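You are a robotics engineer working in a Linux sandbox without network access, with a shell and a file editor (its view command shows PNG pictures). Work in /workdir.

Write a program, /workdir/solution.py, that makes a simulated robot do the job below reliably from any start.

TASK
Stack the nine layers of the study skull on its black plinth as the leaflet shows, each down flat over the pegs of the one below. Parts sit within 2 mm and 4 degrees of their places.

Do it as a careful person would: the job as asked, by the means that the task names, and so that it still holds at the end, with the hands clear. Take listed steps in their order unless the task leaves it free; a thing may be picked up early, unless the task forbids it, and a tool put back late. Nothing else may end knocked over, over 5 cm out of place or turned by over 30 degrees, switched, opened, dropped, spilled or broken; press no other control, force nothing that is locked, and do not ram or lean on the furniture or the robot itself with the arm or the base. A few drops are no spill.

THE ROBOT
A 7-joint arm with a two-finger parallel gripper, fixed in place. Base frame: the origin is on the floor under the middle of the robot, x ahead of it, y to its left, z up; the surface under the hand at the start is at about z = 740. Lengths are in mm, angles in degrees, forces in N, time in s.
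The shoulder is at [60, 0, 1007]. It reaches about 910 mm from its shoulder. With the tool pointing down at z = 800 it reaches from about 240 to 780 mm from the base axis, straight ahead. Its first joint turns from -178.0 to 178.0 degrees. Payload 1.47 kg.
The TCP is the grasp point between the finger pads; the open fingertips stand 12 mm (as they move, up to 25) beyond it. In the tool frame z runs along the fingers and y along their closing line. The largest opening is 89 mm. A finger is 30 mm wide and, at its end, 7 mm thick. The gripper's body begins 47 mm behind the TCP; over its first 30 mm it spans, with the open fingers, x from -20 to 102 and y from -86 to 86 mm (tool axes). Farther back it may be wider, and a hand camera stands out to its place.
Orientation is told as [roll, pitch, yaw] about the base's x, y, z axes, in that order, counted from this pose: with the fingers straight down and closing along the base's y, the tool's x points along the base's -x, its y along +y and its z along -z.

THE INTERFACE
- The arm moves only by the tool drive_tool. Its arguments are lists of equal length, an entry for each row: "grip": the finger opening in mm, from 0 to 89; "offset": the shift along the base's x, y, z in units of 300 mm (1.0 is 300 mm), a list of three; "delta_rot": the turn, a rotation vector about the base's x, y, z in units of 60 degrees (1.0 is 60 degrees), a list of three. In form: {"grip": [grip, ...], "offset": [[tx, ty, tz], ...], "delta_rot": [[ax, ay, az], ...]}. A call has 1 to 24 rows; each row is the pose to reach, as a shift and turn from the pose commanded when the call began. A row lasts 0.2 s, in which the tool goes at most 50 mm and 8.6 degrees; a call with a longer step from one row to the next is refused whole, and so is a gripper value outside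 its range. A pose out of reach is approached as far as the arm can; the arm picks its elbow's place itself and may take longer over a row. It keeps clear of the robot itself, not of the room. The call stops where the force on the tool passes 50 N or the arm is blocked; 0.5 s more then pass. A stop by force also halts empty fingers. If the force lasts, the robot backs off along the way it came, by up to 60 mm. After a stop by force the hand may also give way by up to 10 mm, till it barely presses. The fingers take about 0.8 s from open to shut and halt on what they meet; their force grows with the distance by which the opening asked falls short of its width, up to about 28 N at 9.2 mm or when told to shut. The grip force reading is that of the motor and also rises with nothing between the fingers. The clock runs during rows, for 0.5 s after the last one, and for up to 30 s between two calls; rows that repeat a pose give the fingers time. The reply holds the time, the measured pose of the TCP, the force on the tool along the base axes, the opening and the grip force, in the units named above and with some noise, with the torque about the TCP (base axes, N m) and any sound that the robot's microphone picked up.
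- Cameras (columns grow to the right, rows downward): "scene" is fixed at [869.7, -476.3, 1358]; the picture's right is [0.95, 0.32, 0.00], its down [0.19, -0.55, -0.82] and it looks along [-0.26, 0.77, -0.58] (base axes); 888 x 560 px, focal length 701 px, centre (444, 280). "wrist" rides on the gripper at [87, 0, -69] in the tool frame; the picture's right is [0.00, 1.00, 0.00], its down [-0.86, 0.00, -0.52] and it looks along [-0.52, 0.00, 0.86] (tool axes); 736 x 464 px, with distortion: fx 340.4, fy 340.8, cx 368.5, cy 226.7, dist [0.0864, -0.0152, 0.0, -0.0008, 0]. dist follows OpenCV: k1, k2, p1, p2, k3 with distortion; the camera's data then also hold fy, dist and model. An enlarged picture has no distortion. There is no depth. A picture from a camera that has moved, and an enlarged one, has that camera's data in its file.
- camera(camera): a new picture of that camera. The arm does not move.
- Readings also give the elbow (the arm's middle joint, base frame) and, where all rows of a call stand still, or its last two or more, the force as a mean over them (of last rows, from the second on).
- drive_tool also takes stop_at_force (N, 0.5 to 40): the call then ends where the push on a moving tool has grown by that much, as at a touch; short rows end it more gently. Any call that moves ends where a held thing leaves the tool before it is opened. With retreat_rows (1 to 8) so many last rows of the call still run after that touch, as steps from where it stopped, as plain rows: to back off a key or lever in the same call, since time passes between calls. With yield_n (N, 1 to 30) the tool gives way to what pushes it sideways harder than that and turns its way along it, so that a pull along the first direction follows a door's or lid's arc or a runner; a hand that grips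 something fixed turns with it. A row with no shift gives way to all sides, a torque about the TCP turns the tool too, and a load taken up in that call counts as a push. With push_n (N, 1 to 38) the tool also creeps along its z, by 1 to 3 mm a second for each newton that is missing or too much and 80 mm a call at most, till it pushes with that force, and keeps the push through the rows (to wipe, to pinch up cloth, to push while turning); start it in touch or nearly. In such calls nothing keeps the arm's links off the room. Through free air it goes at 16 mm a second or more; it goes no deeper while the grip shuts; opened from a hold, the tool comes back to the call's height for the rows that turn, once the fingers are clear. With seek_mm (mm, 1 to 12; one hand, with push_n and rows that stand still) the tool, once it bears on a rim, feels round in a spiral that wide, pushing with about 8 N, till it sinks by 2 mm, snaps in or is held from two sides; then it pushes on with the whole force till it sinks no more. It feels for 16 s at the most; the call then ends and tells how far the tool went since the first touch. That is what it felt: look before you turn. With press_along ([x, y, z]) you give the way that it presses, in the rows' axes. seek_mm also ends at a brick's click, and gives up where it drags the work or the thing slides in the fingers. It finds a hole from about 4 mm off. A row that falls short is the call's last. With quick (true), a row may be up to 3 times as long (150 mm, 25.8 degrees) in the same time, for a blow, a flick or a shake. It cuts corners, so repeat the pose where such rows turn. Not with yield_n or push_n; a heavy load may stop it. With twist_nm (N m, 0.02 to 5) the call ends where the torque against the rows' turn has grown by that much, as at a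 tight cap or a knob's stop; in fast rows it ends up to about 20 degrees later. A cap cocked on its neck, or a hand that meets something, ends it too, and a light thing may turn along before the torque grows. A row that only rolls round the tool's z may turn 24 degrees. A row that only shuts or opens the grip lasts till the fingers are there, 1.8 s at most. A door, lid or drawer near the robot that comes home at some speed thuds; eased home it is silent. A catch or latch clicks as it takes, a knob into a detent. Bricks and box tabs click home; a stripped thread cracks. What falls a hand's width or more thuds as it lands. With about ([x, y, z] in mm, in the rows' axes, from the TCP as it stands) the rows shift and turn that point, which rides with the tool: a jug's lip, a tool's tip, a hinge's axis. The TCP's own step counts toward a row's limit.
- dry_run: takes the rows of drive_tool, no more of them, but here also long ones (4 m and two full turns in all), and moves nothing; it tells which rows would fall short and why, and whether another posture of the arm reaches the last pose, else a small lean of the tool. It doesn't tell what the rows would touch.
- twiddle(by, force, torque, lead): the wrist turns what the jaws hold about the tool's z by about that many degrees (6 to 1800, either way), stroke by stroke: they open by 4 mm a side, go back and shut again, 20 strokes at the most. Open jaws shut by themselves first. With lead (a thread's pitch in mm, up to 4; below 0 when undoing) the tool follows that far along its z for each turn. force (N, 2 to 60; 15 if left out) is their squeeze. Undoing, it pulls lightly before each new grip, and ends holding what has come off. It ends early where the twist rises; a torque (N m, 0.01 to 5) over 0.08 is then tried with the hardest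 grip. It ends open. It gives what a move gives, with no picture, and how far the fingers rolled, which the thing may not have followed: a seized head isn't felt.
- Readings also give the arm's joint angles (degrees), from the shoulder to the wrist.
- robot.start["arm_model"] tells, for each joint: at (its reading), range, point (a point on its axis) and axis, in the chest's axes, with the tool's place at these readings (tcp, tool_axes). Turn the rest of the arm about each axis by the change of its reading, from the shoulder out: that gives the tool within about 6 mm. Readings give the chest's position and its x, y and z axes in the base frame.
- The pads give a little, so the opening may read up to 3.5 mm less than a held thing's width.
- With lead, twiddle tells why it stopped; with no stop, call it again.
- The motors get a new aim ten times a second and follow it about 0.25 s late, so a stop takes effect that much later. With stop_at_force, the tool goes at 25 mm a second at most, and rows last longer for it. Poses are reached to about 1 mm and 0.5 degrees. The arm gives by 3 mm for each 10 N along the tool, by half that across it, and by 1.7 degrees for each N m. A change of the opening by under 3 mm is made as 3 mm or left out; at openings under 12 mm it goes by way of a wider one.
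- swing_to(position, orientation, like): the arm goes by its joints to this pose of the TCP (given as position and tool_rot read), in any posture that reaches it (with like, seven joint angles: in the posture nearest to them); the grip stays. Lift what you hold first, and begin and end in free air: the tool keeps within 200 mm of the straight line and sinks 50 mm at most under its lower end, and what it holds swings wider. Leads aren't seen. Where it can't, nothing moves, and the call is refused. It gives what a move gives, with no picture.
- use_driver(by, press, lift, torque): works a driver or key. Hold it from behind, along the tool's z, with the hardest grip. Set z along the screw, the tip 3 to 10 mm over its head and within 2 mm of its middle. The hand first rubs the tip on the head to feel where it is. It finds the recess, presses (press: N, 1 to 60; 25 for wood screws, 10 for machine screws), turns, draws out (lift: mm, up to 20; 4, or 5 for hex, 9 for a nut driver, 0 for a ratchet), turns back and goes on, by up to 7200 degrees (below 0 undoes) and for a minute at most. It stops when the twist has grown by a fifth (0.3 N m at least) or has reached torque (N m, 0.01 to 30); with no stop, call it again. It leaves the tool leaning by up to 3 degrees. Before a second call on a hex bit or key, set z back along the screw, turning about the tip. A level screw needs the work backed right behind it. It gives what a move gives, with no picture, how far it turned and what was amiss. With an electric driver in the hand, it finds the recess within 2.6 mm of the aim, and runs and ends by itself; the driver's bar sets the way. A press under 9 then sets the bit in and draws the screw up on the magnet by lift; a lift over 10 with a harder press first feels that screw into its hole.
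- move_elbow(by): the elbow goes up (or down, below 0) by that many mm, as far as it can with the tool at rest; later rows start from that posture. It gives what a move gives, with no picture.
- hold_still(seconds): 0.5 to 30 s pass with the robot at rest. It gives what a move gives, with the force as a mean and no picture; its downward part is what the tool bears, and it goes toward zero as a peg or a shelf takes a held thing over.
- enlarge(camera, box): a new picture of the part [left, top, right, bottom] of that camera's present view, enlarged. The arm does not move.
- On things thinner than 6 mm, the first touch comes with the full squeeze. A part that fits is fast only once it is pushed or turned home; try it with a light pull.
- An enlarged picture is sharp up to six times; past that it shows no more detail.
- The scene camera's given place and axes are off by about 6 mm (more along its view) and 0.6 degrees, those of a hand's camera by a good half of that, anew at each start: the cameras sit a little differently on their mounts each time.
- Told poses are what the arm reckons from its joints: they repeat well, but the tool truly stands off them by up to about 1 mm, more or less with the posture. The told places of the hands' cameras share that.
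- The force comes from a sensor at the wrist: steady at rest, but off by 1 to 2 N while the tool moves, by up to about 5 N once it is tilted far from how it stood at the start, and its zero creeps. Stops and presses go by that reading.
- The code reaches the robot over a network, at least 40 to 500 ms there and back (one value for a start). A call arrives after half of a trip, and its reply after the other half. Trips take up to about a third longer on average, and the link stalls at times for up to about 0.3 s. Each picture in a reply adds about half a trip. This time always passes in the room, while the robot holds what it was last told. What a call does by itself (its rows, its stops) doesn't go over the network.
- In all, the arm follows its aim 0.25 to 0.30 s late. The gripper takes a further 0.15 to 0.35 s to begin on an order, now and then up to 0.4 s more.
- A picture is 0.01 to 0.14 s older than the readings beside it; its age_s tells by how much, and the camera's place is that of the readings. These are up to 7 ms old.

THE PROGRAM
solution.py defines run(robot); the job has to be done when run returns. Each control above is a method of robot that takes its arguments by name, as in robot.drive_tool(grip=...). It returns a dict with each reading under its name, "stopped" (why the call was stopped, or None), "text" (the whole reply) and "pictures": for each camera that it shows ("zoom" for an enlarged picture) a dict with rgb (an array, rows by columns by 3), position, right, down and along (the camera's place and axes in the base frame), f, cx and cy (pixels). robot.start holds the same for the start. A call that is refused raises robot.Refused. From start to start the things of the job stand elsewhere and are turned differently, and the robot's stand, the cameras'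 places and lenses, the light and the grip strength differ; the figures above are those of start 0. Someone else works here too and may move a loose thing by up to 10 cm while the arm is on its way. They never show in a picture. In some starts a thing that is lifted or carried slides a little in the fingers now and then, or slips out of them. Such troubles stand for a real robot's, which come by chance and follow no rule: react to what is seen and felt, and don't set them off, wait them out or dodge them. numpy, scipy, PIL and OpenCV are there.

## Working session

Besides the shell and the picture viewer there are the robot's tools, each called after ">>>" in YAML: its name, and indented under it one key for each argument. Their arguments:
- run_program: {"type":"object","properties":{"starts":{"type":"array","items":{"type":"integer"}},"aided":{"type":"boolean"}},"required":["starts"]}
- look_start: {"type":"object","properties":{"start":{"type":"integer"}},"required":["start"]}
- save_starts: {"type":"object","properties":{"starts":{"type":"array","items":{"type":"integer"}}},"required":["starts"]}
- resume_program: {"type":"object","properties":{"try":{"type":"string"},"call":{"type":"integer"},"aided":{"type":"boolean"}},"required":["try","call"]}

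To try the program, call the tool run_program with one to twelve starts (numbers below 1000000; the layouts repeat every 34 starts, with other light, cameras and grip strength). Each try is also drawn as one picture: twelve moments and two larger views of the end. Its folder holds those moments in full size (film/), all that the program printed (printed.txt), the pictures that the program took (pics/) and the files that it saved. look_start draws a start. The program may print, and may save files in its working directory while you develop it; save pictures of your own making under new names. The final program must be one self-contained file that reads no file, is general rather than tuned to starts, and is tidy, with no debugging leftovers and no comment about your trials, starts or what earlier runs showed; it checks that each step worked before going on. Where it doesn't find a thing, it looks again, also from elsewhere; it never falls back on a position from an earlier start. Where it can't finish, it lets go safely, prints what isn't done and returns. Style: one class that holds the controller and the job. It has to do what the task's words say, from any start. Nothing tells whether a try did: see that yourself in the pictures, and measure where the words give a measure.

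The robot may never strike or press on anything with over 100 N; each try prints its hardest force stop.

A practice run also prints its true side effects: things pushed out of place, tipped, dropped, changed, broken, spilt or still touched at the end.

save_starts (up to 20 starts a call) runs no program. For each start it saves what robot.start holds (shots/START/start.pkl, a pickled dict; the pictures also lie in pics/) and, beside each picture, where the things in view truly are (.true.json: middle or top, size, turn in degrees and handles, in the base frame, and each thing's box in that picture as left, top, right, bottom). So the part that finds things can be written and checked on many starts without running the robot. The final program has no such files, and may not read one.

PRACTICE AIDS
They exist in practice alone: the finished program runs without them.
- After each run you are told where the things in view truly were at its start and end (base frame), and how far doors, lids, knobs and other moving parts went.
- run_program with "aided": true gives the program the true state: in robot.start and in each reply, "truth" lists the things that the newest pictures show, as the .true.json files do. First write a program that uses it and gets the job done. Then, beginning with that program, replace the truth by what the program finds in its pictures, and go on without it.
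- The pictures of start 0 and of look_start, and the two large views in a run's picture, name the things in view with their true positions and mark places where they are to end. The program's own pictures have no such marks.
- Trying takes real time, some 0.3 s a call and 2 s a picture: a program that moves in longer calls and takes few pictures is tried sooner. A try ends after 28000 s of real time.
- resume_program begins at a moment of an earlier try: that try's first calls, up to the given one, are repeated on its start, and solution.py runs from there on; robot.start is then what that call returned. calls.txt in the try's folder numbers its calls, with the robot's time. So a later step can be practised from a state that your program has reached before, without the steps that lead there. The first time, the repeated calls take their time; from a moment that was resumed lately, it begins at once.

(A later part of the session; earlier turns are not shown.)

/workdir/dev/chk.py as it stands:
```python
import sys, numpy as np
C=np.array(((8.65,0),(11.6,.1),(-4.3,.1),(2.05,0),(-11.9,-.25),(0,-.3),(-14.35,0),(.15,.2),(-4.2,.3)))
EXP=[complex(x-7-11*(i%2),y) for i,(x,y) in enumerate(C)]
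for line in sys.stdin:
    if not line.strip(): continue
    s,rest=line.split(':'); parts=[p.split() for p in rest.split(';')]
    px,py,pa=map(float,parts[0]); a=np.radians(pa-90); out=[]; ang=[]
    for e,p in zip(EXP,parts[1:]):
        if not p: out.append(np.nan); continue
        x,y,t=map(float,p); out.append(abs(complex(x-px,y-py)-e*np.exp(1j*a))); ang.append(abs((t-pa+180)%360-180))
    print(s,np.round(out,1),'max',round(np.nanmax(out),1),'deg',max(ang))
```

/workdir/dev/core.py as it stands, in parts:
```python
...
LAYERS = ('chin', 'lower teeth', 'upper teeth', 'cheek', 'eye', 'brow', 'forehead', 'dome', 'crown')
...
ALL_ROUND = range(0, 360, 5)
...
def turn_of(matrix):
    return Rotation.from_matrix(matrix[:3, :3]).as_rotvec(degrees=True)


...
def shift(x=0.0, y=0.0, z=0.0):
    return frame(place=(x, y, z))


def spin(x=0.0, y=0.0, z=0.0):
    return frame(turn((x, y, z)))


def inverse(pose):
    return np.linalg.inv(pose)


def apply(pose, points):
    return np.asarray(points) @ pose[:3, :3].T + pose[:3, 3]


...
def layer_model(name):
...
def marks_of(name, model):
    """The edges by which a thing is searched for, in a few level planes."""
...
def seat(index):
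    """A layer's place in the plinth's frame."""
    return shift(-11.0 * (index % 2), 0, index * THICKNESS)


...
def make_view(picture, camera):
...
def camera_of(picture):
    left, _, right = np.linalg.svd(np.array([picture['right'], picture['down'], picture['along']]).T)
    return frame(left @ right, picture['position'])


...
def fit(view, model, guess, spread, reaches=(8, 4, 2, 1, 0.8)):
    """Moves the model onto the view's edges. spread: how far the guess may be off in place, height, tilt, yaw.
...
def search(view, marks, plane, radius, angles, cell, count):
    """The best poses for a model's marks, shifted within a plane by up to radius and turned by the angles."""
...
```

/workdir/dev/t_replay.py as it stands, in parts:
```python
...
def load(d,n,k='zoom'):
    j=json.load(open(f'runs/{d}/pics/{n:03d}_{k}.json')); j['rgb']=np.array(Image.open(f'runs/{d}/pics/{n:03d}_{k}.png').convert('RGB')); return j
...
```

>>> run_program:
  starts: [298,299,300,301,302,303,304,305,306,307,308,309]

```text
start 298: the program ran to its end; ended at 480 s after 235 calls; force stops 0; side effects: none; picture: runs/069_start298/film.png
truly, at the start (base frame, mm): skull plinth middle [533.0, -147.0, 751.0], turned -93.0 degrees; chin layer middle [392.0, -311.0, 757.0], turned -90.0 degrees; lower teeth layer middle [588.0, 55.0, 757.0], turned -98.0 degrees; upper teeth layer middle [640.0, -459.0, 757.0], turned 174.0 degrees; cheek layer middle [615.0, -317.0, 757.0], turned -92.0 degrees; eye layer middle [409.0, 26.0, 757.0], turned -98.0 degrees; brow layer middle [374.0, -450.0, 757.0], turned 163.0 degrees; forehead layer middle [667.0, 224.0, 757.0], turned -153.0 degrees; dome layer middle [348.0, 247.0, 756.0], turned 80.0 degrees; crown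 layer middle [523.0, 210.0, 762.0], turned -165.0 degrees; skull board middle [512.0, 126.0, 744.0], turned -98.0 degrees; layer board middle [480.0, -370.0, 744.0], turned -90.0 degrees; skull leaflet middle [840.0, -146.0, 873.0], turned -83.0 degrees
truly, at the end (base frame, mm): skull plinth middle [533.0, -147.0, 751.0], turned -93.0 degrees; chin layer middle [532.0, -147.0, 765.0], turned -93.0 degrees; lower teeth layer middle [540.0, -147.0, 776.0], turned -93.0 degrees; upper teeth layer middle [544.0, -147.0, 787.0], turned -92.0 degrees; cheek layer middle [549.0, -148.0, 799.0], turned -92.0 degrees; eye layer middle [553.0, -147.0, 810.0], turned -92.0 degrees; brow layer middle [551.0, -148.0, 821.0], turned -92.0 degrees; forehead layer middle [555.0, -148.0, 832.0], turned -92.0 degrees; dome layer middle [552.0, -148.0, 842.0], turned -92.0 degrees; crown layer middle [545.0, -148.0, 860.0], turned -92.0 degrees; skull leaflet middle [840.0, -146.0, 873.0], turned -83.0 degrees; layer board middle [480.0, -370.0, 744.0], turned -90.0 degrees; skull board middle [512.0, 126.0, 744.0], turned -98.0 degrees
All nine layers are stacked.

start 299: the program ran to its end; ended at 733 s after 331 calls; force stops 0; side effects: none; picture: runs/069_start299/film.png
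truly, at the start (base frame, mm): skull plinth middle [520.0, 146.0, 751.0], turned 129.0 degrees; chin layer middle [643.0, 60.0, 757.0], turned -49.0 degrees; lower teeth layer middle [479.0, 399.0, 757.0], turned -47.0 degrees; upper teeth layer middle [850.0, 84.0, 757.0], turned -49.0 degrees; cheek layer middle [776.0, 175.0, 757.0], turned -49.0 degrees; eye layer middle [392.0, 278.0, 757.0], turned 46.0 degrees; brow layer middle [730.0, -54.0, 757.0], turned 150.0 degrees; forehead layer middle [392.0, 582.0, 755.0], turned 33.0 degrees; dome layer middle [246.0, 344.0, 756.0], turned -47.0 degrees; crown layer middle [301.0, 520.0, 754.0], turned -37.0 degrees; skull board middle [375.0, 384.0, 744.0], turned -47.0 degrees; layer board middle [748.0, 73.0, 744.0], turned -49.0 degrees
truly, at the end (base frame, mm): skull plinth middle [519.0, 146.0, 751.0], turned 129.0 degrees; chin layer middle [520.0, 147.0, 765.0], turned 129.0 degrees; lower teeth layer middle [514.0, 141.0, 776.0], turned 129.0 degrees; upper teeth layer middle [511.0, 138.0, 787.0], turned 129.0 degrees; cheek layer middle [507.0, 135.0, 799.0], turned 129.0 degrees; eye layer middle [505.0, 133.0, 810.0], turned 128.0 degrees; brow layer middle [506.0, 134.0, 821.0], turned 129.0 degrees; forehead layer middle [503.0, 132.0, 832.0], turned 129.0 degrees; dome layer middle [506.0, 134.0, 842.0], turned 129.0 degrees; crown layer middle [511.0, 138.0, 860.0], turned 129.0 degrees; layer board middle [748.0, 73.0, 744.0], turned -49.0 degrees; skull board middle [375.0, 384.0, 744.0], turned -47.0 degrees
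Trouble: the chin layer has slipped out of the fingers.
Trouble: the chin layer has slipped out of the fingers.
Trouble: the crown layer has slipped out of the fingers.
All nine layers are stacked.

start 300: the program ran to its end; ended at 497 s after 247 calls; force stops 0; side effects: none; picture: runs/069_start300/film.png
truly, at the start (base frame, mm): skull plinth middle [520.0, 237.0, 751.0], turned -57.0 degrees; chin layer middle [577.0, 65.0, 757.0], turned -45.0 degrees; lower teeth layer middle [489.0, 443.0, 757.0], turned 156.0 degrees; upper teeth layer middle [783.0, 103.0, 757.0], turned -45.0 degrees; cheek layer middle [702.0, 189.0, 757.0], turned -45.0 degrees; eye layer middle [344.0, 315.0, 757.0], turned -128.0 degrees; brow layer middle [658.0, -21.0, 757.0], turned -45.0 degrees; forehead layer middle [361.0, 629.0, 754.0], turned 97.0 degrees; dome layer middle [148.0, 415.0, 754.0], turned 38.0 degrees; crown layer middle [249.0, 445.0, 762.0], turned 139.0 degrees; skull board middle [339.0, 410.0, 744.0], turned -45.0 degrees; layer board middle [681.0, 85.0, 744.0], turned -45.0 degrees
truly, at the end (base frame, mm): skull plinth middle [520.0, 237.0, 751.0], turned -57.0 degrees; chin layer middle [519.0, 237.0, 765.0], turned -56.0 degrees; lower teeth layer middle [525.0, 241.0, 776.0], turned -56.0 degrees; upper teeth layer middle [530.0, 243.0, 787.0], turned -56.0 degrees; cheek layer middle [533.0, 246.0, 799.0], turned -57.0 degrees; eye layer middle [536.0, 248.0, 810.0], turned -57.0 degrees; brow layer middle [535.0, 247.0, 821.0], turned -57.0 degrees; forehead layer middle [538.0, 248.0, 832.0], turned -57.0 degrees; dome layer middle [535.0, 247.0, 842.0], turned -57.0 degrees; crown layer middle [530.0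, 243.0, 860.0], turned -57.0 degrees; layer board middle [681.0, 85.0, 744.0], turned -45.0 degrees; skull board middle [339.0, 410.0, 744.0], turned -45.0 degrees; skull leaflet middle [801.0, 461.0, 873.0], turned -54.0 degrees
All nine layers are stacked.

start 301: the program ran to its end; ended at 734 s after 325 calls; force stops 0; side effects: none; picture: runs/069_start301/film.png
truly, at the start (base frame, mm): skull plinth middle [390.0, -94.0, 751.0], turned 92.0 degrees; chin layer middle [319.0, -256.0, 757.0], turned 96.0 degrees; lower teeth layer middle [594.0, 104.0, 757.0], turned 16.0 degrees; upper teeth layer middle [550.0, -389.0, 757.0], turned 8.0 degrees; cheek layer middle [523.0, -255.0, 757.0], turned -89.0 degrees; eye layer middle [323.0, 69.0, 757.0], turned 121.0 degrees; brow layer middle [349.0, -408.0, 757.0], turned -110.0 degrees; forehead layer middle [527.0, 266.0, 757.0], turned 165.0 degrees; dome layer middle [306.0, 217.0, 756.0], turned -90.0 degrees; crown layer middle [339.0, 309.0, 754.0], turned -65.0 degrees; layer board middle [435.0, -315.0, 744.0], turned -89.0 degrees
truly, at the end (base frame, mm): skull plinth middle [389.0, -94.0, 751.0], turned 92.0 degrees; chin layer middle [391.0, -94.0, 765.0], turned 92.0 degrees; lower teeth layer middle [383.0, -94.0, 776.0], turned 92.0 degrees; upper teeth layer middle [379.0, -94.0, 787.0], turned 92.0 degrees; cheek layer middle [374.0, -95.0, 799.0], turned 92.0 degrees; eye layer middle [371.0, -95.0, 810.0], turned 92.0 degrees; brow layer middle [372.0, -95.0, 821.0], turned 92.0 degrees; forehead layer middle [369.0, -94.0, 832.0], turned 92.0 degrees; dome layer middle [372.0, -94.0, 842.0], turned 92.0 degrees; crown layer middle [379.0, -94.0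, 860.0], turned 92.0 degrees; layer board middle [435.0, -315.0, 744.0], turned -89.0 degrees; skull board middle [428.0, 157.0, 744.0], turned -90.0 degrees
All nine layers are stacked.

start 302: the program ran to its end; ended at 563 s after 265 calls; force stops 0; side effects: none; picture: runs/069_start302/film.png
truly, at the start (base frame, mm): skull plinth middle [570.0, 303.0, 751.0], turned 144.0 degrees; chin layer middle [568.0, 57.0, 757.0], turned -45.0 degrees; lower teeth layer middle [451.0, 421.0, 757.0], turned 160.0 degrees; upper teeth layer middle [852.0, 134.0, 757.0], turned 21.0 degrees; cheek layer middle [692.0, 182.0, 757.0], turned -45.0 degrees; eye layer middle [244.0, 330.0, 757.0], turned 71.0 degrees; brow layer middle [647.0, -55.0, 757.0], turned 43.0 degrees; forehead layer middle [416.0, 629.0, 754.0], turned 1.0 degrees; dome layer middle [147.0, 424.0, 754.0], turned -36.0 degrees; crown layer middle [275.0, 514.0, 762.0], turned 80.0 degrees; layer board middle [672.0, 78.0, 744.0], turned -45.0 degrees
truly, at the end (base frame, mm): skull plinth middle [570.0, 303.0, 751.0], turned 144.0 degrees; chin layer middle [571.0, 304.0, 765.0], turned 144.0 degrees; lower teeth layer middle [567.0, 298.0, 776.0], turned 144.0 degrees; upper teeth layer middle [564.0, 294.0, 787.0], turned 144.0 degrees; cheek layer middle [561.0, 291.0, 799.0], turned 144.0 degrees; eye layer middle [559.0, 288.0, 810.0], turned 144.0 degrees; brow layer middle [560.0, 289.0, 821.0], turned 144.0 degrees; forehead layer middle [558.0, 286.0, 832.0], turned 144.0 degrees; dome layer middle [560.0, 288.0, 842.0], turned 144.0 degrees; crown layer middle [563.0, 294.0, 860.0], turned 144.0 degrees; skull leaflet middle [712.0, 490.0, 873.0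], turned -38.0 degrees; layer board middle [672.0, 78.0, 744.0], turned -45.0 degrees; skull board middle [337.0, 424.0, 744.0], turned -45.0 degrees
All nine layers are stacked.

start 303: the program ran to its end; ended at 564 s after 267 calls; force stops 0; side effects: none; picture: runs/069_start303/film.png
truly, at the start (base frame, mm): skull plinth middle [487.0, -296.0, 751.0], turned 90.0 degrees; chin layer middle [432.0, -488.0, 757.0], turned -86.0 degrees; lower teeth layer middle [557.0, -132.0, 757.0], turned 136.0 degrees; upper teeth layer middle [611.0, -595.0, 757.0], turned -86.0 degrees; cheek layer middle [607.0, -477.0, 757.0], turned -86.0 degrees; eye layer middle [385.0, -131.0, 757.0], turned 32.0 degrees; brow layer middle [435.0, -606.0, 757.0], turned -86.0 degrees; forehead layer middle [671.0, 36.0, 755.0], turned -18.0 degrees; dome layer middle [347.0, 15.0, 756.0], turned 106.0 degrees; crown layer middle [483.0, 79.0, 760.0], turned 110.0 degrees
truly, at the end (base frame, mm): skull plinth middle [487.0, -296.0, 751.0], turned 90.0 degrees; chin layer middle [488.0, -295.0, 765.0], turned 90.0 degrees; lower teeth layer middle [480.0, -295.0, 776.0], turned 90.0 degrees; upper teeth layer middle [475.0, -295.0, 787.0], turned 90.0 degrees; cheek layer middle [471.0, -295.0, 799.0], turned 90.0 degrees; eye layer middle [468.0, -296.0, 810.0], turned 90.0 degrees; brow layer middle [469.0, -296.0, 821.0], turned 90.0 degrees; forehead layer middle [465.0, -295.0, 832.0], turned 90.0 degrees; dome layer middle [468.0, -295.0, 842.0], turned 90.0 degrees; crown layer middle [475.0, -295.0, 860.0], turned 90.0 degrees; skull board middle [473.0, -50.0, 744.0], turned -96.0 degrees; layer board middle [523.0, -542.0, 744.0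], turned -86.0 degrees; skull leaflet middle [840.0, -298.0, 873.0], turned -86.0 degrees
Trouble: the chin layer has slipped out of the fingers.
All nine layers are stacked.

start 304: the program ran to its end; ended at 794 s after 328 calls; force stops 0; side effects: none; picture: runs/069_start304/film.png
truly, at the start (base frame, mm): skull plinth middle [507.0, -283.0, 751.0], turned -12.0 degrees; chin layer middle [358.0, -463.0, 757.0], turned -89.0 degrees; lower teeth layer middle [562.0, -83.0, 757.0], turned 106.0 degrees; upper teeth layer middle [597.0, -597.0, 757.0], turned -10.0 degrees; cheek layer middle [534.0, -459.0, 757.0], turned -89.0 degrees; eye layer middle [400.0, -71.0, 757.0], turned -81.0 degrees; brow layer middle [356.0, -580.0, 757.0], turned -89.0 degrees; forehead layer middle [547.0, 105.0, 757.0], turned -88.0 degrees; dome layer middle [299.0, 80.0, 756.0], turned 83.0 degrees; crown layer middle [430.0, 111.0, 759.0], turned 150.0 degrees; skull board middle [429.0, -27.0, 744.0], turned -85.0 degrees; yellow t-shirt middle [532.0, 284.0, 775.0], its own corners (two of the hem, then the upper outer ends) [[507.0, 344.0, 741.0], [554.0, 293.0, 741.0], [520.0, 181.0, 742.0], [492.0, 260.0, 741.0]], the middle of its top edge [511.0, 268.0, 817.0], 17% lying open
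truly, at the end (base frame, mm): skull plinth middle [507.0, -283.0, 751.0], turned -12.0 degrees; chin layer middle [506.0, -284.0, 765.0], turned -12.0 degrees; lower teeth layer middle [508.0, -277.0, 776.0], turned -12.0 degrees; upper teeth layer middle [509.0, -272.0, 787.0], turned -12.0 degrees; cheek layer middle [510.0, -267.0, 799.0], turned -12.0 degrees; eye layer middle [510.0, -264.0, 810.0], turned -12.0 degrees; brow layer middle [510.0, -265.0, 821.0], turned -12.0 degrees; forehead layer middle [511.0, -262.0, 832.0], turned -13.0 degrees; dome layer middle [510.0, -266.0, 842.0], turned -13.0 degrees; crown layer middle [509.0, -273.0, 860.0], turned -13.0 degrees; skull leaflet middle [781.0, -271.0, 873.0], turned -92.0 degrees; skull board middle [429.0, -27.0, 744.0], turned -85.0 degrees; layer board middle [447.0, -520.0, 744.0], turned -89.0 degrees
Trouble: the upper teeth layer has slipped out of the fingers.
Trouble: the dome layer has slipped out of the fingers.
All nine layers are stacked.

start 305: the program ran to its end; ended at 650 s after 294 calls; force stops 0; side effects: none; picture: runs/069_start305/film.png
truly, at the start (base frame, mm): skull plinth middle [574.0, 352.0, 751.0], turned 152.0 degrees; chin layer middle [532.0, 93.0, 757.0], turned -45.0 degrees; lower teeth layer middle [434.0, 498.0, 757.0], turned 5.0 degrees; upper teeth layer middle [794.0, 155.0, 757.0], turned 66.0 degrees; cheek layer middle [657.0, 217.0, 757.0], turned -45.0 degrees; eye layer middle [291.0, 283.0, 757.0], turned 151.0 degrees; brow layer middle [665.0, 16.0, 757.0], turned 155.0 degrees; forehead layer middle [338.0, 665.0, 754.0], turned 65.0 degrees; dome layer middle [133.0, 452.0, 755.0], turned 54.0 degrees;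 crown layer middle [244.0, 493.0, 762.0], turned -176.0 degrees; layer board middle [636.0, 113.0, 744.0], turned -45.0 degrees; skull board middle [304.0, 445.0, 744.0], turned -45.0 degrees
truly, at the end (base frame, mm): skull plinth middle [574.0, 352.0, 751.0], turned 152.0 degrees; chin layer middle [575.0, 354.0, 765.0], turned 152.0 degrees; lower teeth layer middle [571.0, 347.0, 776.0], turned 152.0 degrees; upper teeth layer middle [568.0, 343.0, 787.0], turned 152.0 degrees; cheek layer middle [566.0, 338.0, 799.0], turned 152.0 degrees; eye layer middle [565.0, 336.0, 810.0], turned 152.0 degrees; brow layer middle [565.0, 337.0, 821.0], turned 152.0 degrees; forehead layer middle [563.0, 334.0, 832.0], turned 152.0 degrees; dome layer middle [565.0, 337.0, 842.0], turned 152.0 degrees; crown layer middle [568.0, 343.0, 860.0], turned 152.0 degrees; skull leaflet middle [721.0, 537.0, 873.0], turned -46.0 degrees; layer board middle [636.0, 113.0, 744.0], turned -45.0 degrees; skull board middle [304.0, 445.0, 744.0], turned -45.0 degrees
Trouble: the chin layer has slipped out of the fingers.
Trouble: the lower teeth layer has slipped out of the fingers.
All nine layers are stacked.

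start 306: the program ran to its end; ended at 564 s after 254 calls; force stops 0; side effects: none; picture: runs/069_start306/film.png
truly, at the start (base frame, mm): skull plinth middle [637.0, 255.0, 751.0], turned -47.0 degrees; chin layer middle [667.0, 85.0, 757.0], turned -47.0 degrees; lower teeth layer middle [512.0, 467.0, 757.0], turned -58.0 degrees; upper teeth layer middle [873.0, 115.0, 757.0], turned -47.0 degrees; cheek layer middle [796.0, 204.0, 757.0], turned -47.0 degrees; eye layer middle [387.0, 245.0, 757.0], turned 46.0 degrees; brow layer middle [744.0, -4.0, 757.0], turned -47.0 degrees; forehead layer middle [430.0, 593.0, 757.0], turned -23.0 degrees; dome layer middle [215.0, 418.0, 754.0], turned -77.0 degrees; crown layer middle [340.0, 515.0, 762.0], turned 30.0 degrees; skull board middle [392.0, 415.0, 744.0], turned -43.0 degrees
truly, at the end (base frame, mm): skull plinth middle [637.0, 255.0, 751.0], turned -47.0 degrees; chin layer middle [636.0, 255.0, 765.0], turned -47.0 degrees; lower teeth layer middle [642.0, 260.0, 776.0], turned -47.0 degrees; upper teeth layer middle [646.0, 263.0, 787.0], turned -47.0 degrees; cheek layer middle [649.0, 266.0, 799.0], turned -47.0 degrees; eye layer middle [651.0, 269.0, 810.0], turned -47.0 degrees; brow layer middle [651.0, 268.0, 821.0], turned -47.0 degrees; forehead layer middle [653.0, 270.0, 832.0], turned -47.0 degrees; dome layer middle [651.0, 268.0, 842.0], turned -47.0 degrees; crown layer middle [646.0, 263.0, 860.0], turned -47.0 degrees; layer board middle [771.0, 101.0, 744.0], turned -47.0 degrees; skull leaflet middle [818.0, 498.0, 873.0], turned -40.0 degrees; skull board middle [392.0, 415.0, 744.0], turned -43.0 degrees
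Trouble: the brow layer has slipped out of the fingers.
All nine layers are stacked.

start 307: the program ran to its end; ended at 640 s after 280 calls; force stops 0; side effects: none; picture: runs/069_start307/film.png
truly, at the start (base frame, mm): skull plinth middle [606.0, 258.0, 751.0], turned 128.0 degrees; chin layer middle [683.0, 75.0, 757.0], turned -44.0 degrees; lower teeth layer middle [493.0, 450.0, 757.0], turned -44.0 degrees; upper teeth layer middle [888.0, 116.0, 757.0], turned -44.0 degrees; cheek layer middle [802.0, 205.0, 757.0], turned 118.0 degrees; eye layer middle [393.0, 293.0, 757.0], turned 122.0 degrees; brow layer middle [753.0, -37.0, 757.0], turned -68.0 degrees; forehead layer middle [425.0, 593.0, 757.0], turned -123.0 degrees; dome layer middle [254.0, 387.0, 756.0], turned -164.0 degrees; crown layer middle [357.0, 485.0, 762.0], turned 32.0 degrees; layer board middle [787.0, 97.0, 744.0], turned -44.0 degrees
truly, at the end (base frame, mm): skull plinth middle [606.0, 258.0, 751.0], turned 128.0 degrees; chin layer middle [607.0, 259.0, 765.0], turned 128.0 degrees; lower teeth layer middle [601.0, 254.0, 776.0], turned 128.0 degrees; upper teeth layer middle [598.0, 251.0, 787.0], turned 128.0 degrees; cheek layer middle [594.0, 248.0, 799.0], turned 129.0 degrees; eye layer middle [592.0, 246.0, 810.0], turned 129.0 degrees; brow layer middle [593.0, 247.0, 821.0], turned 129.0 degrees; forehead layer middle [590.0, 245.0, 832.0], turned 129.0 degrees; dome layer middle [592.0, 247.0, 842.0], turned 129.0 degrees; crown layer middle [598.0, 251.0, 860.0], turned 129.0 degrees; layer board middle [787.0, 97.0, 744.0], turned -44.0 degrees; skull leaflet middle [833.0, 479.0, 873.0], turned -43.0 degrees; skull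 board middle [390.0, 430.0, 744.0], turned -44.0 degrees
All nine layers are stacked.

start 308: the program ran to its end; ended at 1288 s after 494 calls; force stops 0; side effects: none; picture: runs/069_start308/film.png
truly, at the start (base frame, mm): skull plinth middle [585.0, 320.0, 751.0], turned -78.0 degrees; chin layer middle [603.0, 93.0, 757.0], turned -45.0 degrees; lower teeth layer middle [477.0, 465.0, 757.0], turned -45.0 degrees; upper teeth layer middle [835.0, 117.0, 757.0], turned 93.0 degrees; cheek layer middle [728.0, 217.0, 757.0], turned -45.0 degrees; eye layer middle [339.0, 318.0, 757.0], turned -124.0 degrees; brow layer middle [684.0, 7.0, 757.0], turned -45.0 degrees; forehead layer middle [456.0, 649.0, 754.0], turned -70.0 degrees; dome layer middle [195.0, 442.0, 755.0], turned 162.0 degrees; crown layer middle [277.0, 571.0, 754.0], turned -83.0 degrees; skull board middle [375.0, 445.0, 744.0], turned -45.0 degrees
truly, at the end (base frame, mm): skull plinth middle [585.0, 320.0, 751.0], turned -78.0 degrees; chin layer middle [584.0, 320.0, 765.0], turned -78.0 degrees; lower teeth layer middle [591.0, 322.0, 776.0], turned -78.0 degrees; upper teeth layer middle [596.0, 322.0, 787.0], turned -78.0 degrees; cheek layer middle [601.0, 323.0, 799.0], turned -78.0 degrees; eye layer middle [603.0, 324.0, 810.0], turned -78.0 degrees; brow layer middle [602.0, 324.0, 821.0], turned -78.0 degrees; forehead layer middle [605.0, 324.0, 832.0], turned -79.0 degrees; dome layer middle [603.0, 323.0, 842.0], turned -78.0 degrees; crown layer middle [596.0, 322.0, 860.0], turned -79.0 degrees; skull leaflet middle [756.0, 526.0, 873.0], turned -54.0 degrees; layer board middle [707.0, 113.0, 744.0], turned -45.0 degrees; skull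 board middle [375.0, 445.0, 744.0], turned -45.0 degrees
Trouble: the eye layer has slipped out of the fingers.
Trouble: the forehead layer has slipped out of the fingers.
Trouble: the stack is not where it was.
Trouble: the stack is not where it was.
Trouble: the stack is not where it was.
Trouble: the stack is not where it was.
Trouble: the brow layer has slipped out of the fingers.
Trouble: the dome layer has slipped out of the fingers.
Trouble: the crown layer has slipped out of the fingers.
All nine layers are stacked.

start 309: the program ran to its end; ended at 744 s after 290 calls; force stops 0; side effects: none; picture: runs/069_start309/film.png
truly, at the start (base frame, mm): skull plinth middle [539.0, -184.0, 751.0], turned -10.0 degrees; chin layer middle [394.0, -365.0, 757.0], turned -89.0 degrees; lower teeth layer middle [566.0, -9.0, 757.0], turned -92.0 degrees; upper teeth layer middle [569.0, -479.0, 757.0], turned -89.0 degrees; cheek layer middle [570.0, -361.0, 757.0], turned -89.0 degrees; eye layer middle [373.0, -18.0, 757.0], turned 29.0 degrees; brow layer middle [436.0, -503.0, 757.0], turned -4.0 degrees; forehead layer middle [655.0, 107.0, 757.0], turned -68.0 degrees; dome layer middle [439.0, 135.0, 756.0], turned -1.0 degrees; crown layer middle [529.0, 102.0, 762.0], turned -128.0 degrees; skull board middle [483.0, 53.0, 744.0], turned -92.0 degrees; yellow t-shirt middle [582.0, 384.0, 775.0], its own corners (two of the hem, then the upper outer ends) [[557.0, 444.0, 741.0], [604.0, 393.0, 741.0], [570.0, 281.0, 742.0], [542.0, 360.0, 741.0]], the middle of its top edge [561.0, 369.0, 817.0], 17% lying open
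truly, at the end (base frame, mm): skull plinth middle [539.0, -184.0, 751.0], turned -10.0 degrees; chin layer middle [539.0, -186.0, 765.0], turned -10.0 degrees; lower teeth layer middle [540.0, -178.0, 776.0], turned -10.0 degrees; upper teeth layer middle [541.0, -173.0, 787.0], turned -10.0 degrees; cheek layer middle [542.0, -168.0, 799.0], turned -10.0 degrees; eye layer middle [542.0, -165.0, 810.0], turned -10.0 degrees; brow layer middle [542.0, -166.0, 821.0], turned -10.0 degrees; forehead layer middle [543.0, -163.0, 832.0], turned -10.0 degrees; dome layer middle [542.0, -166.0, 842.0], turned -10.0 degrees; crown layer middle [541.0, -173.0, 860.0], turned -10.0 degrees; skull leaflet middle [839.0, -211.0, 873.0], turned -81.0 degrees; skull board middle [483.0, 53.0, 744.0], turned -92.0 degrees; layer board middle [484.0, -422.0, 744.0], turned -89.0 degrees
Trouble: the dome layer has slipped out of the fingers.
Trouble: the crown layer has slipped out of the fingers.
All nine layers are stacked.
```

```bash
cd /workdir && python3 dev/chk.py <<'E'
298: 533 -147 -93;532 -147 -93;540 -147 -93;544 -147 -92;549 -148 -92;553 -147 -92;551 -148 -92;555 -148 -92;552 -148 -92;545 -148 -92
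299: 519 146 129;520 147 129;514 141 129;511 138 129;507 135 129;505 133 128;506 134 129;503 132 129;506 134 129;511 138 129
300: 520 237 -57;519 237 -56;525 241 -56;530 243 -56;533 246 -57;536 248 -57;535 247 -57;538 248 -57;535 247 -57;530 243 -57
301: 389 -94 92;391 -94 92;383 -94 92;379 -94 92;374 -95 92;371 -95 92;372 -95 92;369 -94 92;372 -94 92;379 -94 92
302: 570 303 144;571 304 144;567 298 144;564 294 144;561 291 144;559 288 144;560 289 144;558 286 144;560 288 144;563 294 144
303: 487 -296 90;488 -295 90;480 -295 90;475 -295 90;471 -295 90;468 -296 90;469 -296 90;465 -295 90;468 -295 90;475 -295 90
304: 507 -283 -12;506 -284 -12;508 -277 -12;509 -272 -12;510 -267 -12;510 -264 -12;510 -265 -12;511 -262 -13;510 -266 -13;509 -273 -13
305: 574 352 152;575 354 152;571 347 152;568 343 152;566 338 152;565 336 152;565 337 152;563 334 152;565 337 152;568 343 152
306: 637 255 -47;636 255 -47;642 260 -47;646 263 -47;649 266 -47;651 269 -47;651 268 -47;653 270 -47;651 268 -47;646 263 -47
307: 606 258 128;607 259 128;601 254 128;598 251 128;594 248 129;592 246 129;593 247 129;590 245 129;592 247 129;598 251 129
308: 585 320 -78;584 320 -78;591 322 -78;596 322 -78;601 323 -78;603 324 -78;602 324 -78;605 324 -79;603 323 -78;596 322 -79
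309: 539 -184 -10;539 -186 -10;540 -178 -10;541 -173 -10;542 -168 -10;542 -165 -10;542 -166 -10;543 -163 -10;542 -166 -10;541 -173 -10
E
ls runs/069_start308/pics/*.png | xargs -n1 basename | tr '\n' ' '; cat dev/sheet.py
```

```text
298 [0.7 0.8 0.7 0.2 1.3 0.4 0.7 1.2 0.8] max 1.3 deg 1.0
299 [0.3 1.1 1.3 1.  1.1 0.9 0.8 1.4 1.5] max 1.5 deg 1.0
300 [1.  0.7 0.5 0.5 0.6 0.1 0.6 0.5 0.5] max 1.0 deg 1.0
301 [0.4 0.4 1.3 1.  0.9 1.  1.5 0.9 1.2] max 1.5 deg 0.0
302 [0.3 0.9 0.7 1.  0.4 0.8 0.6 0.9 0.2] max 1.0 deg 0.0
303 [1.2 1.1 1.1 1.  0.3 0.3 1.2 1.4 1.1] max 1.4 deg 0.0
304 [0.9 0.5 0.4 0.5 0.8 0.6 0.5 1.  1.1] max 1.1 deg 1.0
305 [0.6 0.6 1.1 0.5 0.9 1.3 1.3 0.8 0.9] max 1.3 deg 0.0
306 [1.1 0.8 0.8 0.4 1.  1.2 0.6 1.3 0.8] max 1.3 deg 0.0
307 [0.3 0.2 1.  0.6 0.8 1.  0.8 0.3 1.1] max 1.1 deg 1.0
308 [0.7 0.8 0.3 0.5 0.5 0.5 1.  0.7 0. ] max 1.0 deg 1.0
309 [0.5 0.4 0.1 0.4 0.3 0.3 0.3 0.5 0.2] max 0.5 deg 0.0
000_scene.png 000_wrist.png 005_zoom.png 008_zoom.png 010_zoom.png 013_zoom.png 016_zoom.png 020_zoom.png 024_zoom.png 027_zoom.png 030_zoom.png 032_zoom.png 035_zoom.png 039_zoom.png 042_zoom.png 046_zoom.png 049_zoom.png 057_zoom.png 058_zoom.png 060_zoom.png 072_zoom.png 074_zoom.png 082_zoom.png 083_zoom.png 085_zoom.png 096_zoom.png 099_zoom.png 115_zoom.png 123_zoom.png 124_zoom.png 126_zoom.png 138_zoom.png 140_zoom.png 143_zoom.png 145_zoom.png 152_zoom.png 153_zoom.png 155_zoom.png 167_zoom.png 169_zoom.png 179_zoom.png 182_zoom.png 188_zoom.png 189_zoom.png 191_zoom.png 203_zoom.png 205_zoom.png 211_zoom.png 212_zoom.png 215_zoom.png 226_zoom.png 228_zoom.png 241_zoom.png 251_zoom.png 253_zoom.png 260_zoom.png 261_zoom.png 270_zoom.png 273_zoom.png 276_zoom.png 278_zoom.png 280_zoom.png 287_zoom.png 288_zoom.png 299_zoom.png 301_zoom.png 304_zoom.png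 306_zoom.png 308_zoom.png 315_zoom.png 316_zoom.png 326_zoom.png 328_zoom.png 331_zoom.png 333_zoom.png 335_zoom.png 342_zoom.png 343_zoom.png 352_zoom.png 354_zoom.png 358_zoom.png 360_zoom.png 362_zoom.png 368_zoom.png 369_zoom.png 371_zoom.png 382_zoom.png 384_zoom.png 390_zoom.png 391_zoom.png 393_zoom.png 404_zoom.png 406_zoom.png 412_zoom.png 413_zoom.png 415_zoom.png 426_zoom.png 428_zoom.png 436_zoom.png 438_zoom.png 445_zoom.png 446_zoom.png 448_zoom.png 458_zoom.png 460_zoom.png 467_zoom.png 468_zoom.png 470_zoom.png 480_zoom.png 482_zoom.png 492_zoom.png 495_zoom.png 502_zoom.png 503_zoom.png 505_zoom.png 516_zoom.png 518_zoom.png 527_zoom.png 529_zoom.png 535_zoom.png 536_zoom.png 547_zoom.png 550_zoom.png import sys,json,glob,numpy as np,cv2
d=sys.argv[1]; a,b=int(sys.argv[2]),int(sys.argv[3]); cols=int(sys.argv[4]) if len(sys.argv)>4 else 6
fs=[f for f in glob.glob(f'/workdir/runs/{d}/pics/*.png') if a<=int(f.split('/')[-1].split('_')[0])<=b]
fs.sort(key=lambda f:int(f.split('/')[-1].split('_')[0]))
W=1800//cols; H=W*2//3; T=[]
for f in fs:
    im=cv2.imread(f); s=min(W/im.shape[1],H/im.shape[0]); im=cv2.resize(im,None,fx=s,fy=s,interpolation=cv2.INTER_AREA)[:H,:W]
    t=np.zeros((H,W,3),np.uint8); t[:im.shape[0],:im.shape[1]]=im; cv2.putText(t,f.split('/')[-1][:-4],(3,16),0,0.55,(0,0,255),2); T.append(t)
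while len(T)%cols: T.append(np.zeros((H,W,3),np.uint8))
cv2.imwrite('/workdir/a.png',np.vstack([np.hstack(T[i:i+cols]) for i in range(0,len(T),cols)])); print(len(fs))
```

View /workdir/runs/069_start308/film.png

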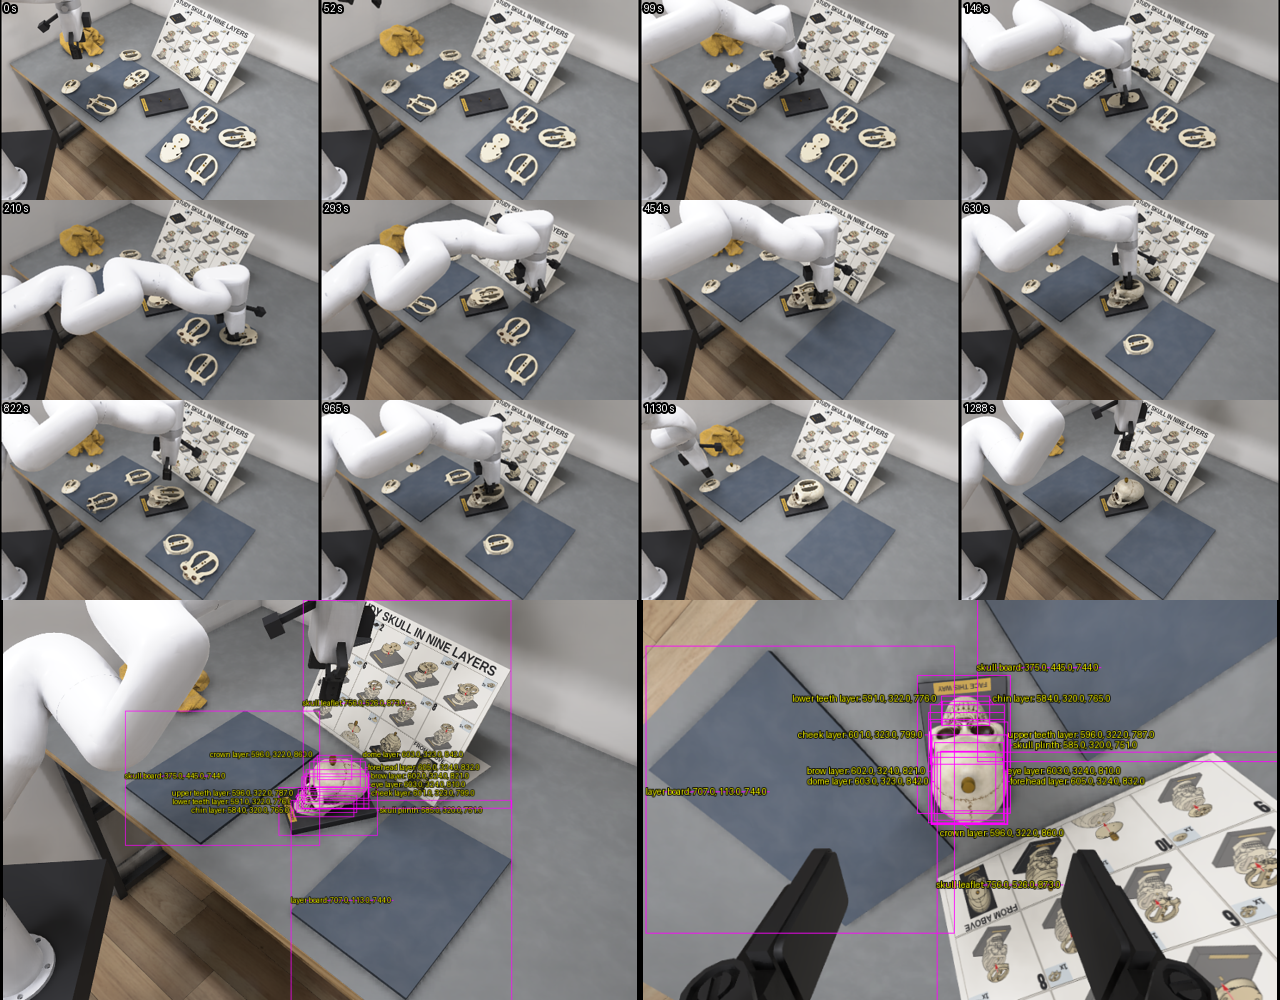

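```bash
cd /workdir && python3 dev/sheet.py 069_start308 165 384 8; ls runs/069_start308/film
```

```text
50
00_0s.png
01_52s.png
02_99s.png
03_146s.png
04_210s.png
05_293s.png
06_454s.png
07_630s.png
08_822s.png
09_965s.png
10_1130s.png
11_1288s.png
```

View /workdir/a.png

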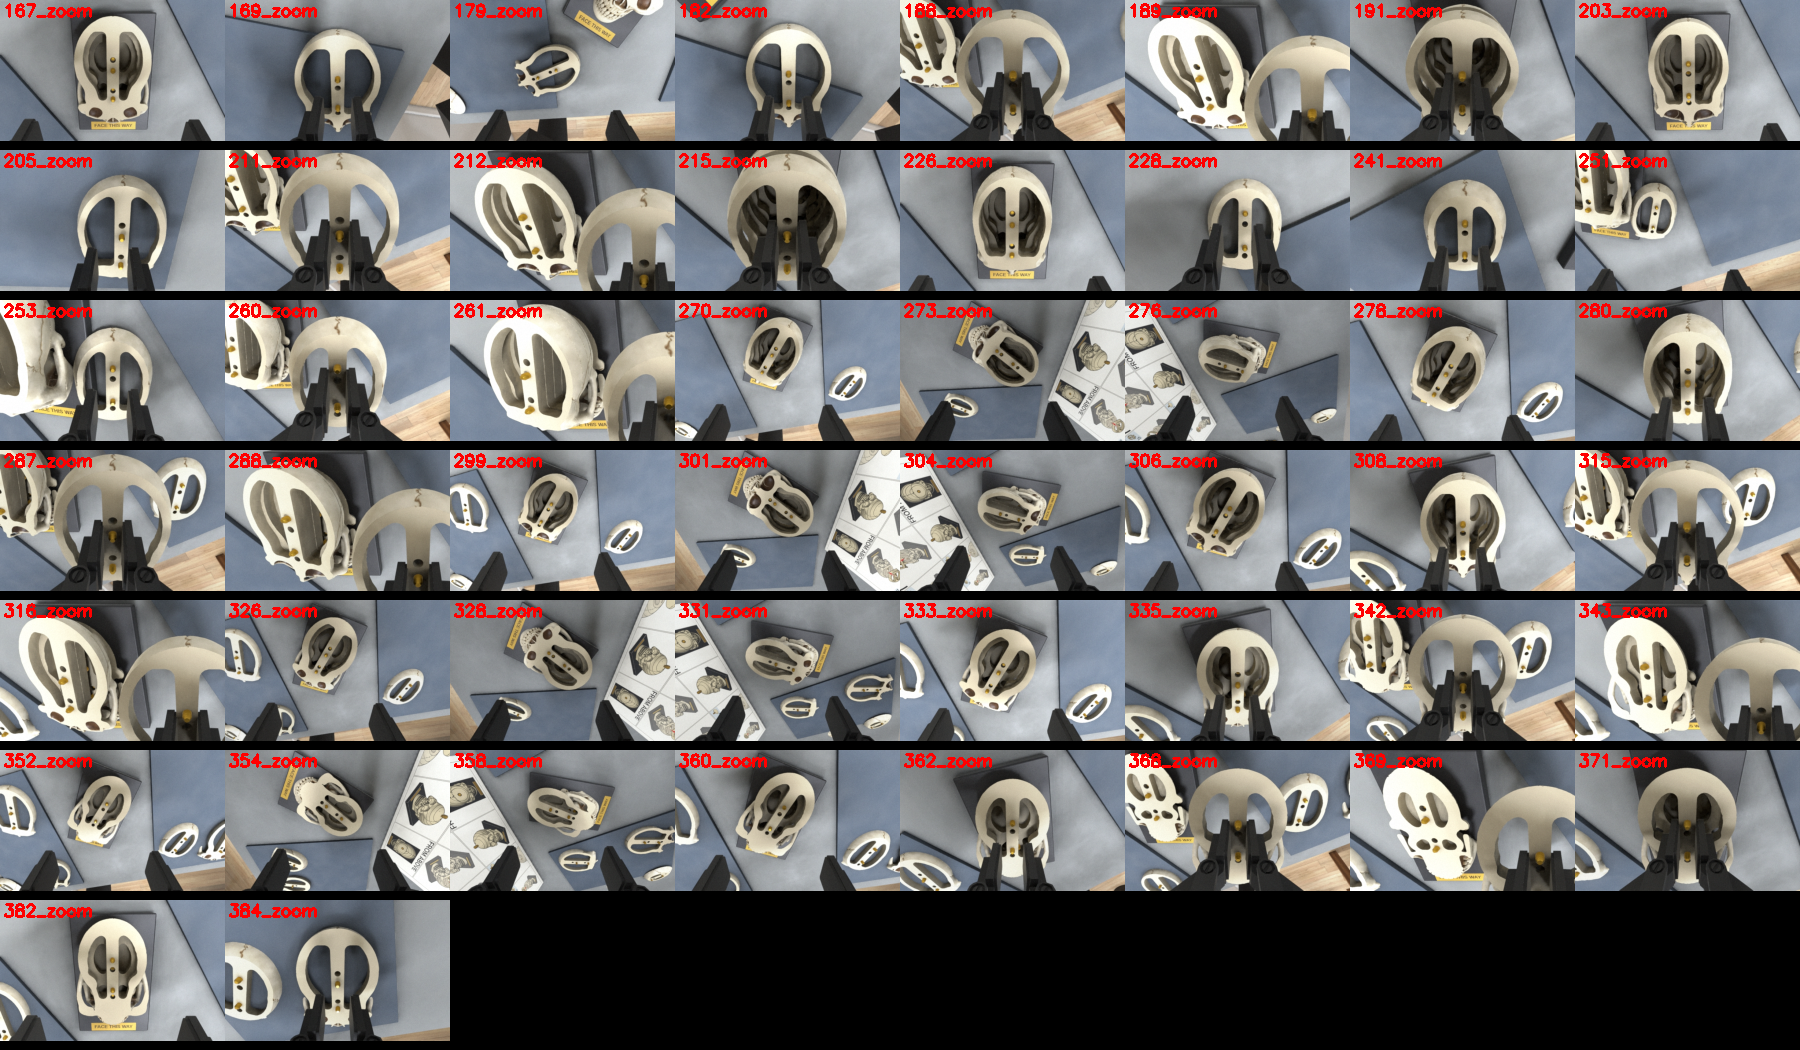

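```bash
cd /workdir && cat > /tmp/t.py <<'E'
import sys,json; sys.path.insert(0,'dev')
from core import *
D='runs/069_start308/pics/'
def view(n):
    j=json.load(open(D+f'{n:03d}_zoom.json')); j['rgb']=cv2.imread(D+f'{n:03d}_zoom.png')[:,:,::-1].copy(); return make_view(j,camera_of(j))
P=shift(585,320,756)@spin(z=-168)@shift(-7)
s=SimpleNamespace(models={n:layer_model(n) for n in LAYERS},held=None)
for n,name in ((226,'brow'),(251,'brow'),(253,'brow'),(261,'brow'),(270,'brow'),(288,'eye'),(299,'eye'),(316,'cheek'),(326,'cheek'),(343,'cheek'),(352,'cheek'),(352,'upper teeth'),(360,'upper teeth'),(369,'lower teeth'),(382,'upper teeth')):
    g=P@seat(LAYERS.index(name)); v=view(n); m=s.models[name]; m=m[m[:,2]>1]
    G=[q for dz in (0,7,14) for q in search(v,marks_of(name,m),g@shift(z=dz),30,range(-20,21,4),1.5,2)]
    q=max((fit(v,m,p,(10,10,8,15)) for p in G),key=lambda f:f.support*f.score); T=inverse(g)@q.pose
    print(n,name,round(q.support,2),T[:3,3].round(1),turn_of(T).round(1))
E
python3 /tmp/t.py; python3 dev/sheet.py 069_start308 226 270 4; sed -n 205,245p runs/069_start308/calls.txt | cut -c1-200
```

```text
226 brow 0.86 [ 1.7 -3.  -4.7] [-0.3  0.3 -1. ]
251 brow 0.84 [ 1.9 -2.7 -3.8] [-0.5  0.2 -1.2]
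253 brow 0.64 [-0.4 -1.2 -0.4] [-0.7  1.  -1.4]
261 brow 0.88 [ -0.1 -13.6   1.7] [  9.3   0.2 -10.8]
270 brow 0.71 [  2.  -12.3   1.1] [  9.1   0.2 -10.8]
288 eye 0.97 [  0.6 -12.5   2.3] [  9.4   0.2 -10.8]
299 eye 0.79 [  2.5 -11.5   1.4] [  9.4  -0.1 -10.8]
316 cheek 0.94 [ 0.8 -8.7  2.6] [  9.4   0.3 -10.9]
326 cheek 0.9 [ 2.4 -7.9  2.2] [  9.3  -0.  -10.8]
343 cheek 0.21 [-7.9 -8.2  3.6] [ -6.2   0.3 -20.4]
352 cheek 0.31 [  0.3 -12.5  11.7] [-15.9   0.5 -13.4]
352 upper teeth 0.86 [ 2.7 -7.1  1.2] [  3.9  -4.  -13.3]
360 upper teeth 0.87 [ 2.6 -6.6  1.3] [  3.8  -4.  -13.4]
369 lower teeth 0.93 [ 1.2 -3.6 -3.2] [-0.3  0.4 -1.2]
382 upper teeth 0.9 [ 1.4 -4.2 -4.7] [-0.3  0.3 -0.8]
8
205 529.8 s drive_tool
206 534.1 s drive_tool
207 535.7 s drive_tool
208 538.0 s drive_tool
209 540.5 s drive_tool
210 541.0 s enlarge
211 553.6 s drive_tool
212 554.1 s enlarge
213 556.2 s drive_tool
214 560.3 s drive_tool
215 562.2 s drive_tool
216 564.4 s drive_tool
217 567.8 s drive_tool
218 568.4 s enlarge
219 569.3 s enlarge
220 571.8 s drive_tool
221 575.8 s drive_tool
222 580.0 s drive_tool
223 581.6 s drive_tool
224 584.3 s drive_tool
225 586.0 s drive_tool
226 588.2 s drive_tool
227 592.3 s drive_tool
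228 592.7 s enlarge
229 598.1 s drive_tool
230 598.6 s enlarge
231 604.4 s drive_tool
232 607.9 s drive_tool
233 608.4 s enlarge
234 613.7 s drive_tool
235 614.2 s enlarge
236 623.5 s drive_tool
237 624.1 s enlarge
238 626.3 s drive_tool
239 630.4 s drive_tool
240 632.3 s drive_tool
241 634.5 s drive_tool
242 638.3 s drive_tool
243 638.8 s enlarge
244 639.6 s enlarge
245 642.1 s drive_tool
```

View /workdir/a.png

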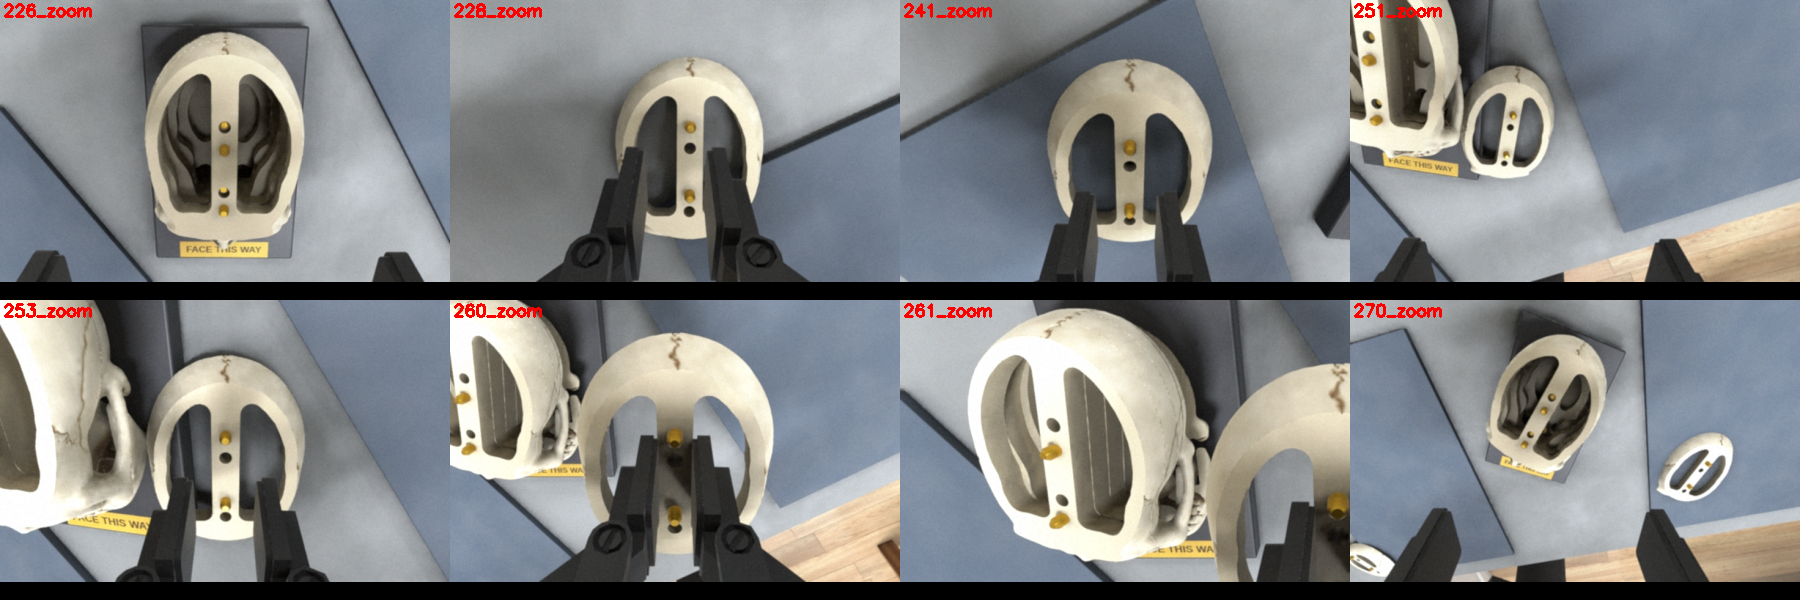

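```bash
cd /workdir && cat >> /tmp/t.py <<'E'
v=view(251); m=s.models['forehead']
G=search(v,marks_of('forehead',m),P@shift(20,90,-10),60,ALL_ROUND,1.5,3)
q=max((fit(v,m,p,(10,10,8,15)) for p in G),key=lambda f:f.support*f.score); T=inverse(P@shift(1.9,-2.7,-3.8))@q.pose
print('forehead',q.support,T[:3,3].round(1),turn_of(T).round(1)); F=apply(T,m[:,:3]); k=F[:,1].argmin(); print('nearest rim',F[k].round(1))
for i,n in enumerate(LAYERS):
    S=apply(seat(i),s.models[n][:,:3]); print(n,S.min(0).round(0),S.max(0).round(0))
E
python3 /tmp/t.py | tail -11
```

```text
forehead 0.8525179856115108 [50.8 76.3 -6.4] [-14.3   0.4  -3.2]
nearest rim [32.6 35.9  4.1]
chin [-59. -36.  11.] [48. 36. 13.]
lower teeth [-69. -41.  22.] [67. 41. 24.]
upper teeth [-76. -46.  34.] [59. 46. 36.]
cheek [-76. -44.  45.] [52. 44. 47.]
eye [-74. -45.  56.] [48. 45. 58.]
brow [-67. -43.  67.] [39. 43. 69.]
forehead [-67. -43.  67.] [39. 43. 80.]
dome [-57. -37.  78.] [34. 38. 92.]
crown [-39. -29.  90.] [ 27.  29. 119.]
```

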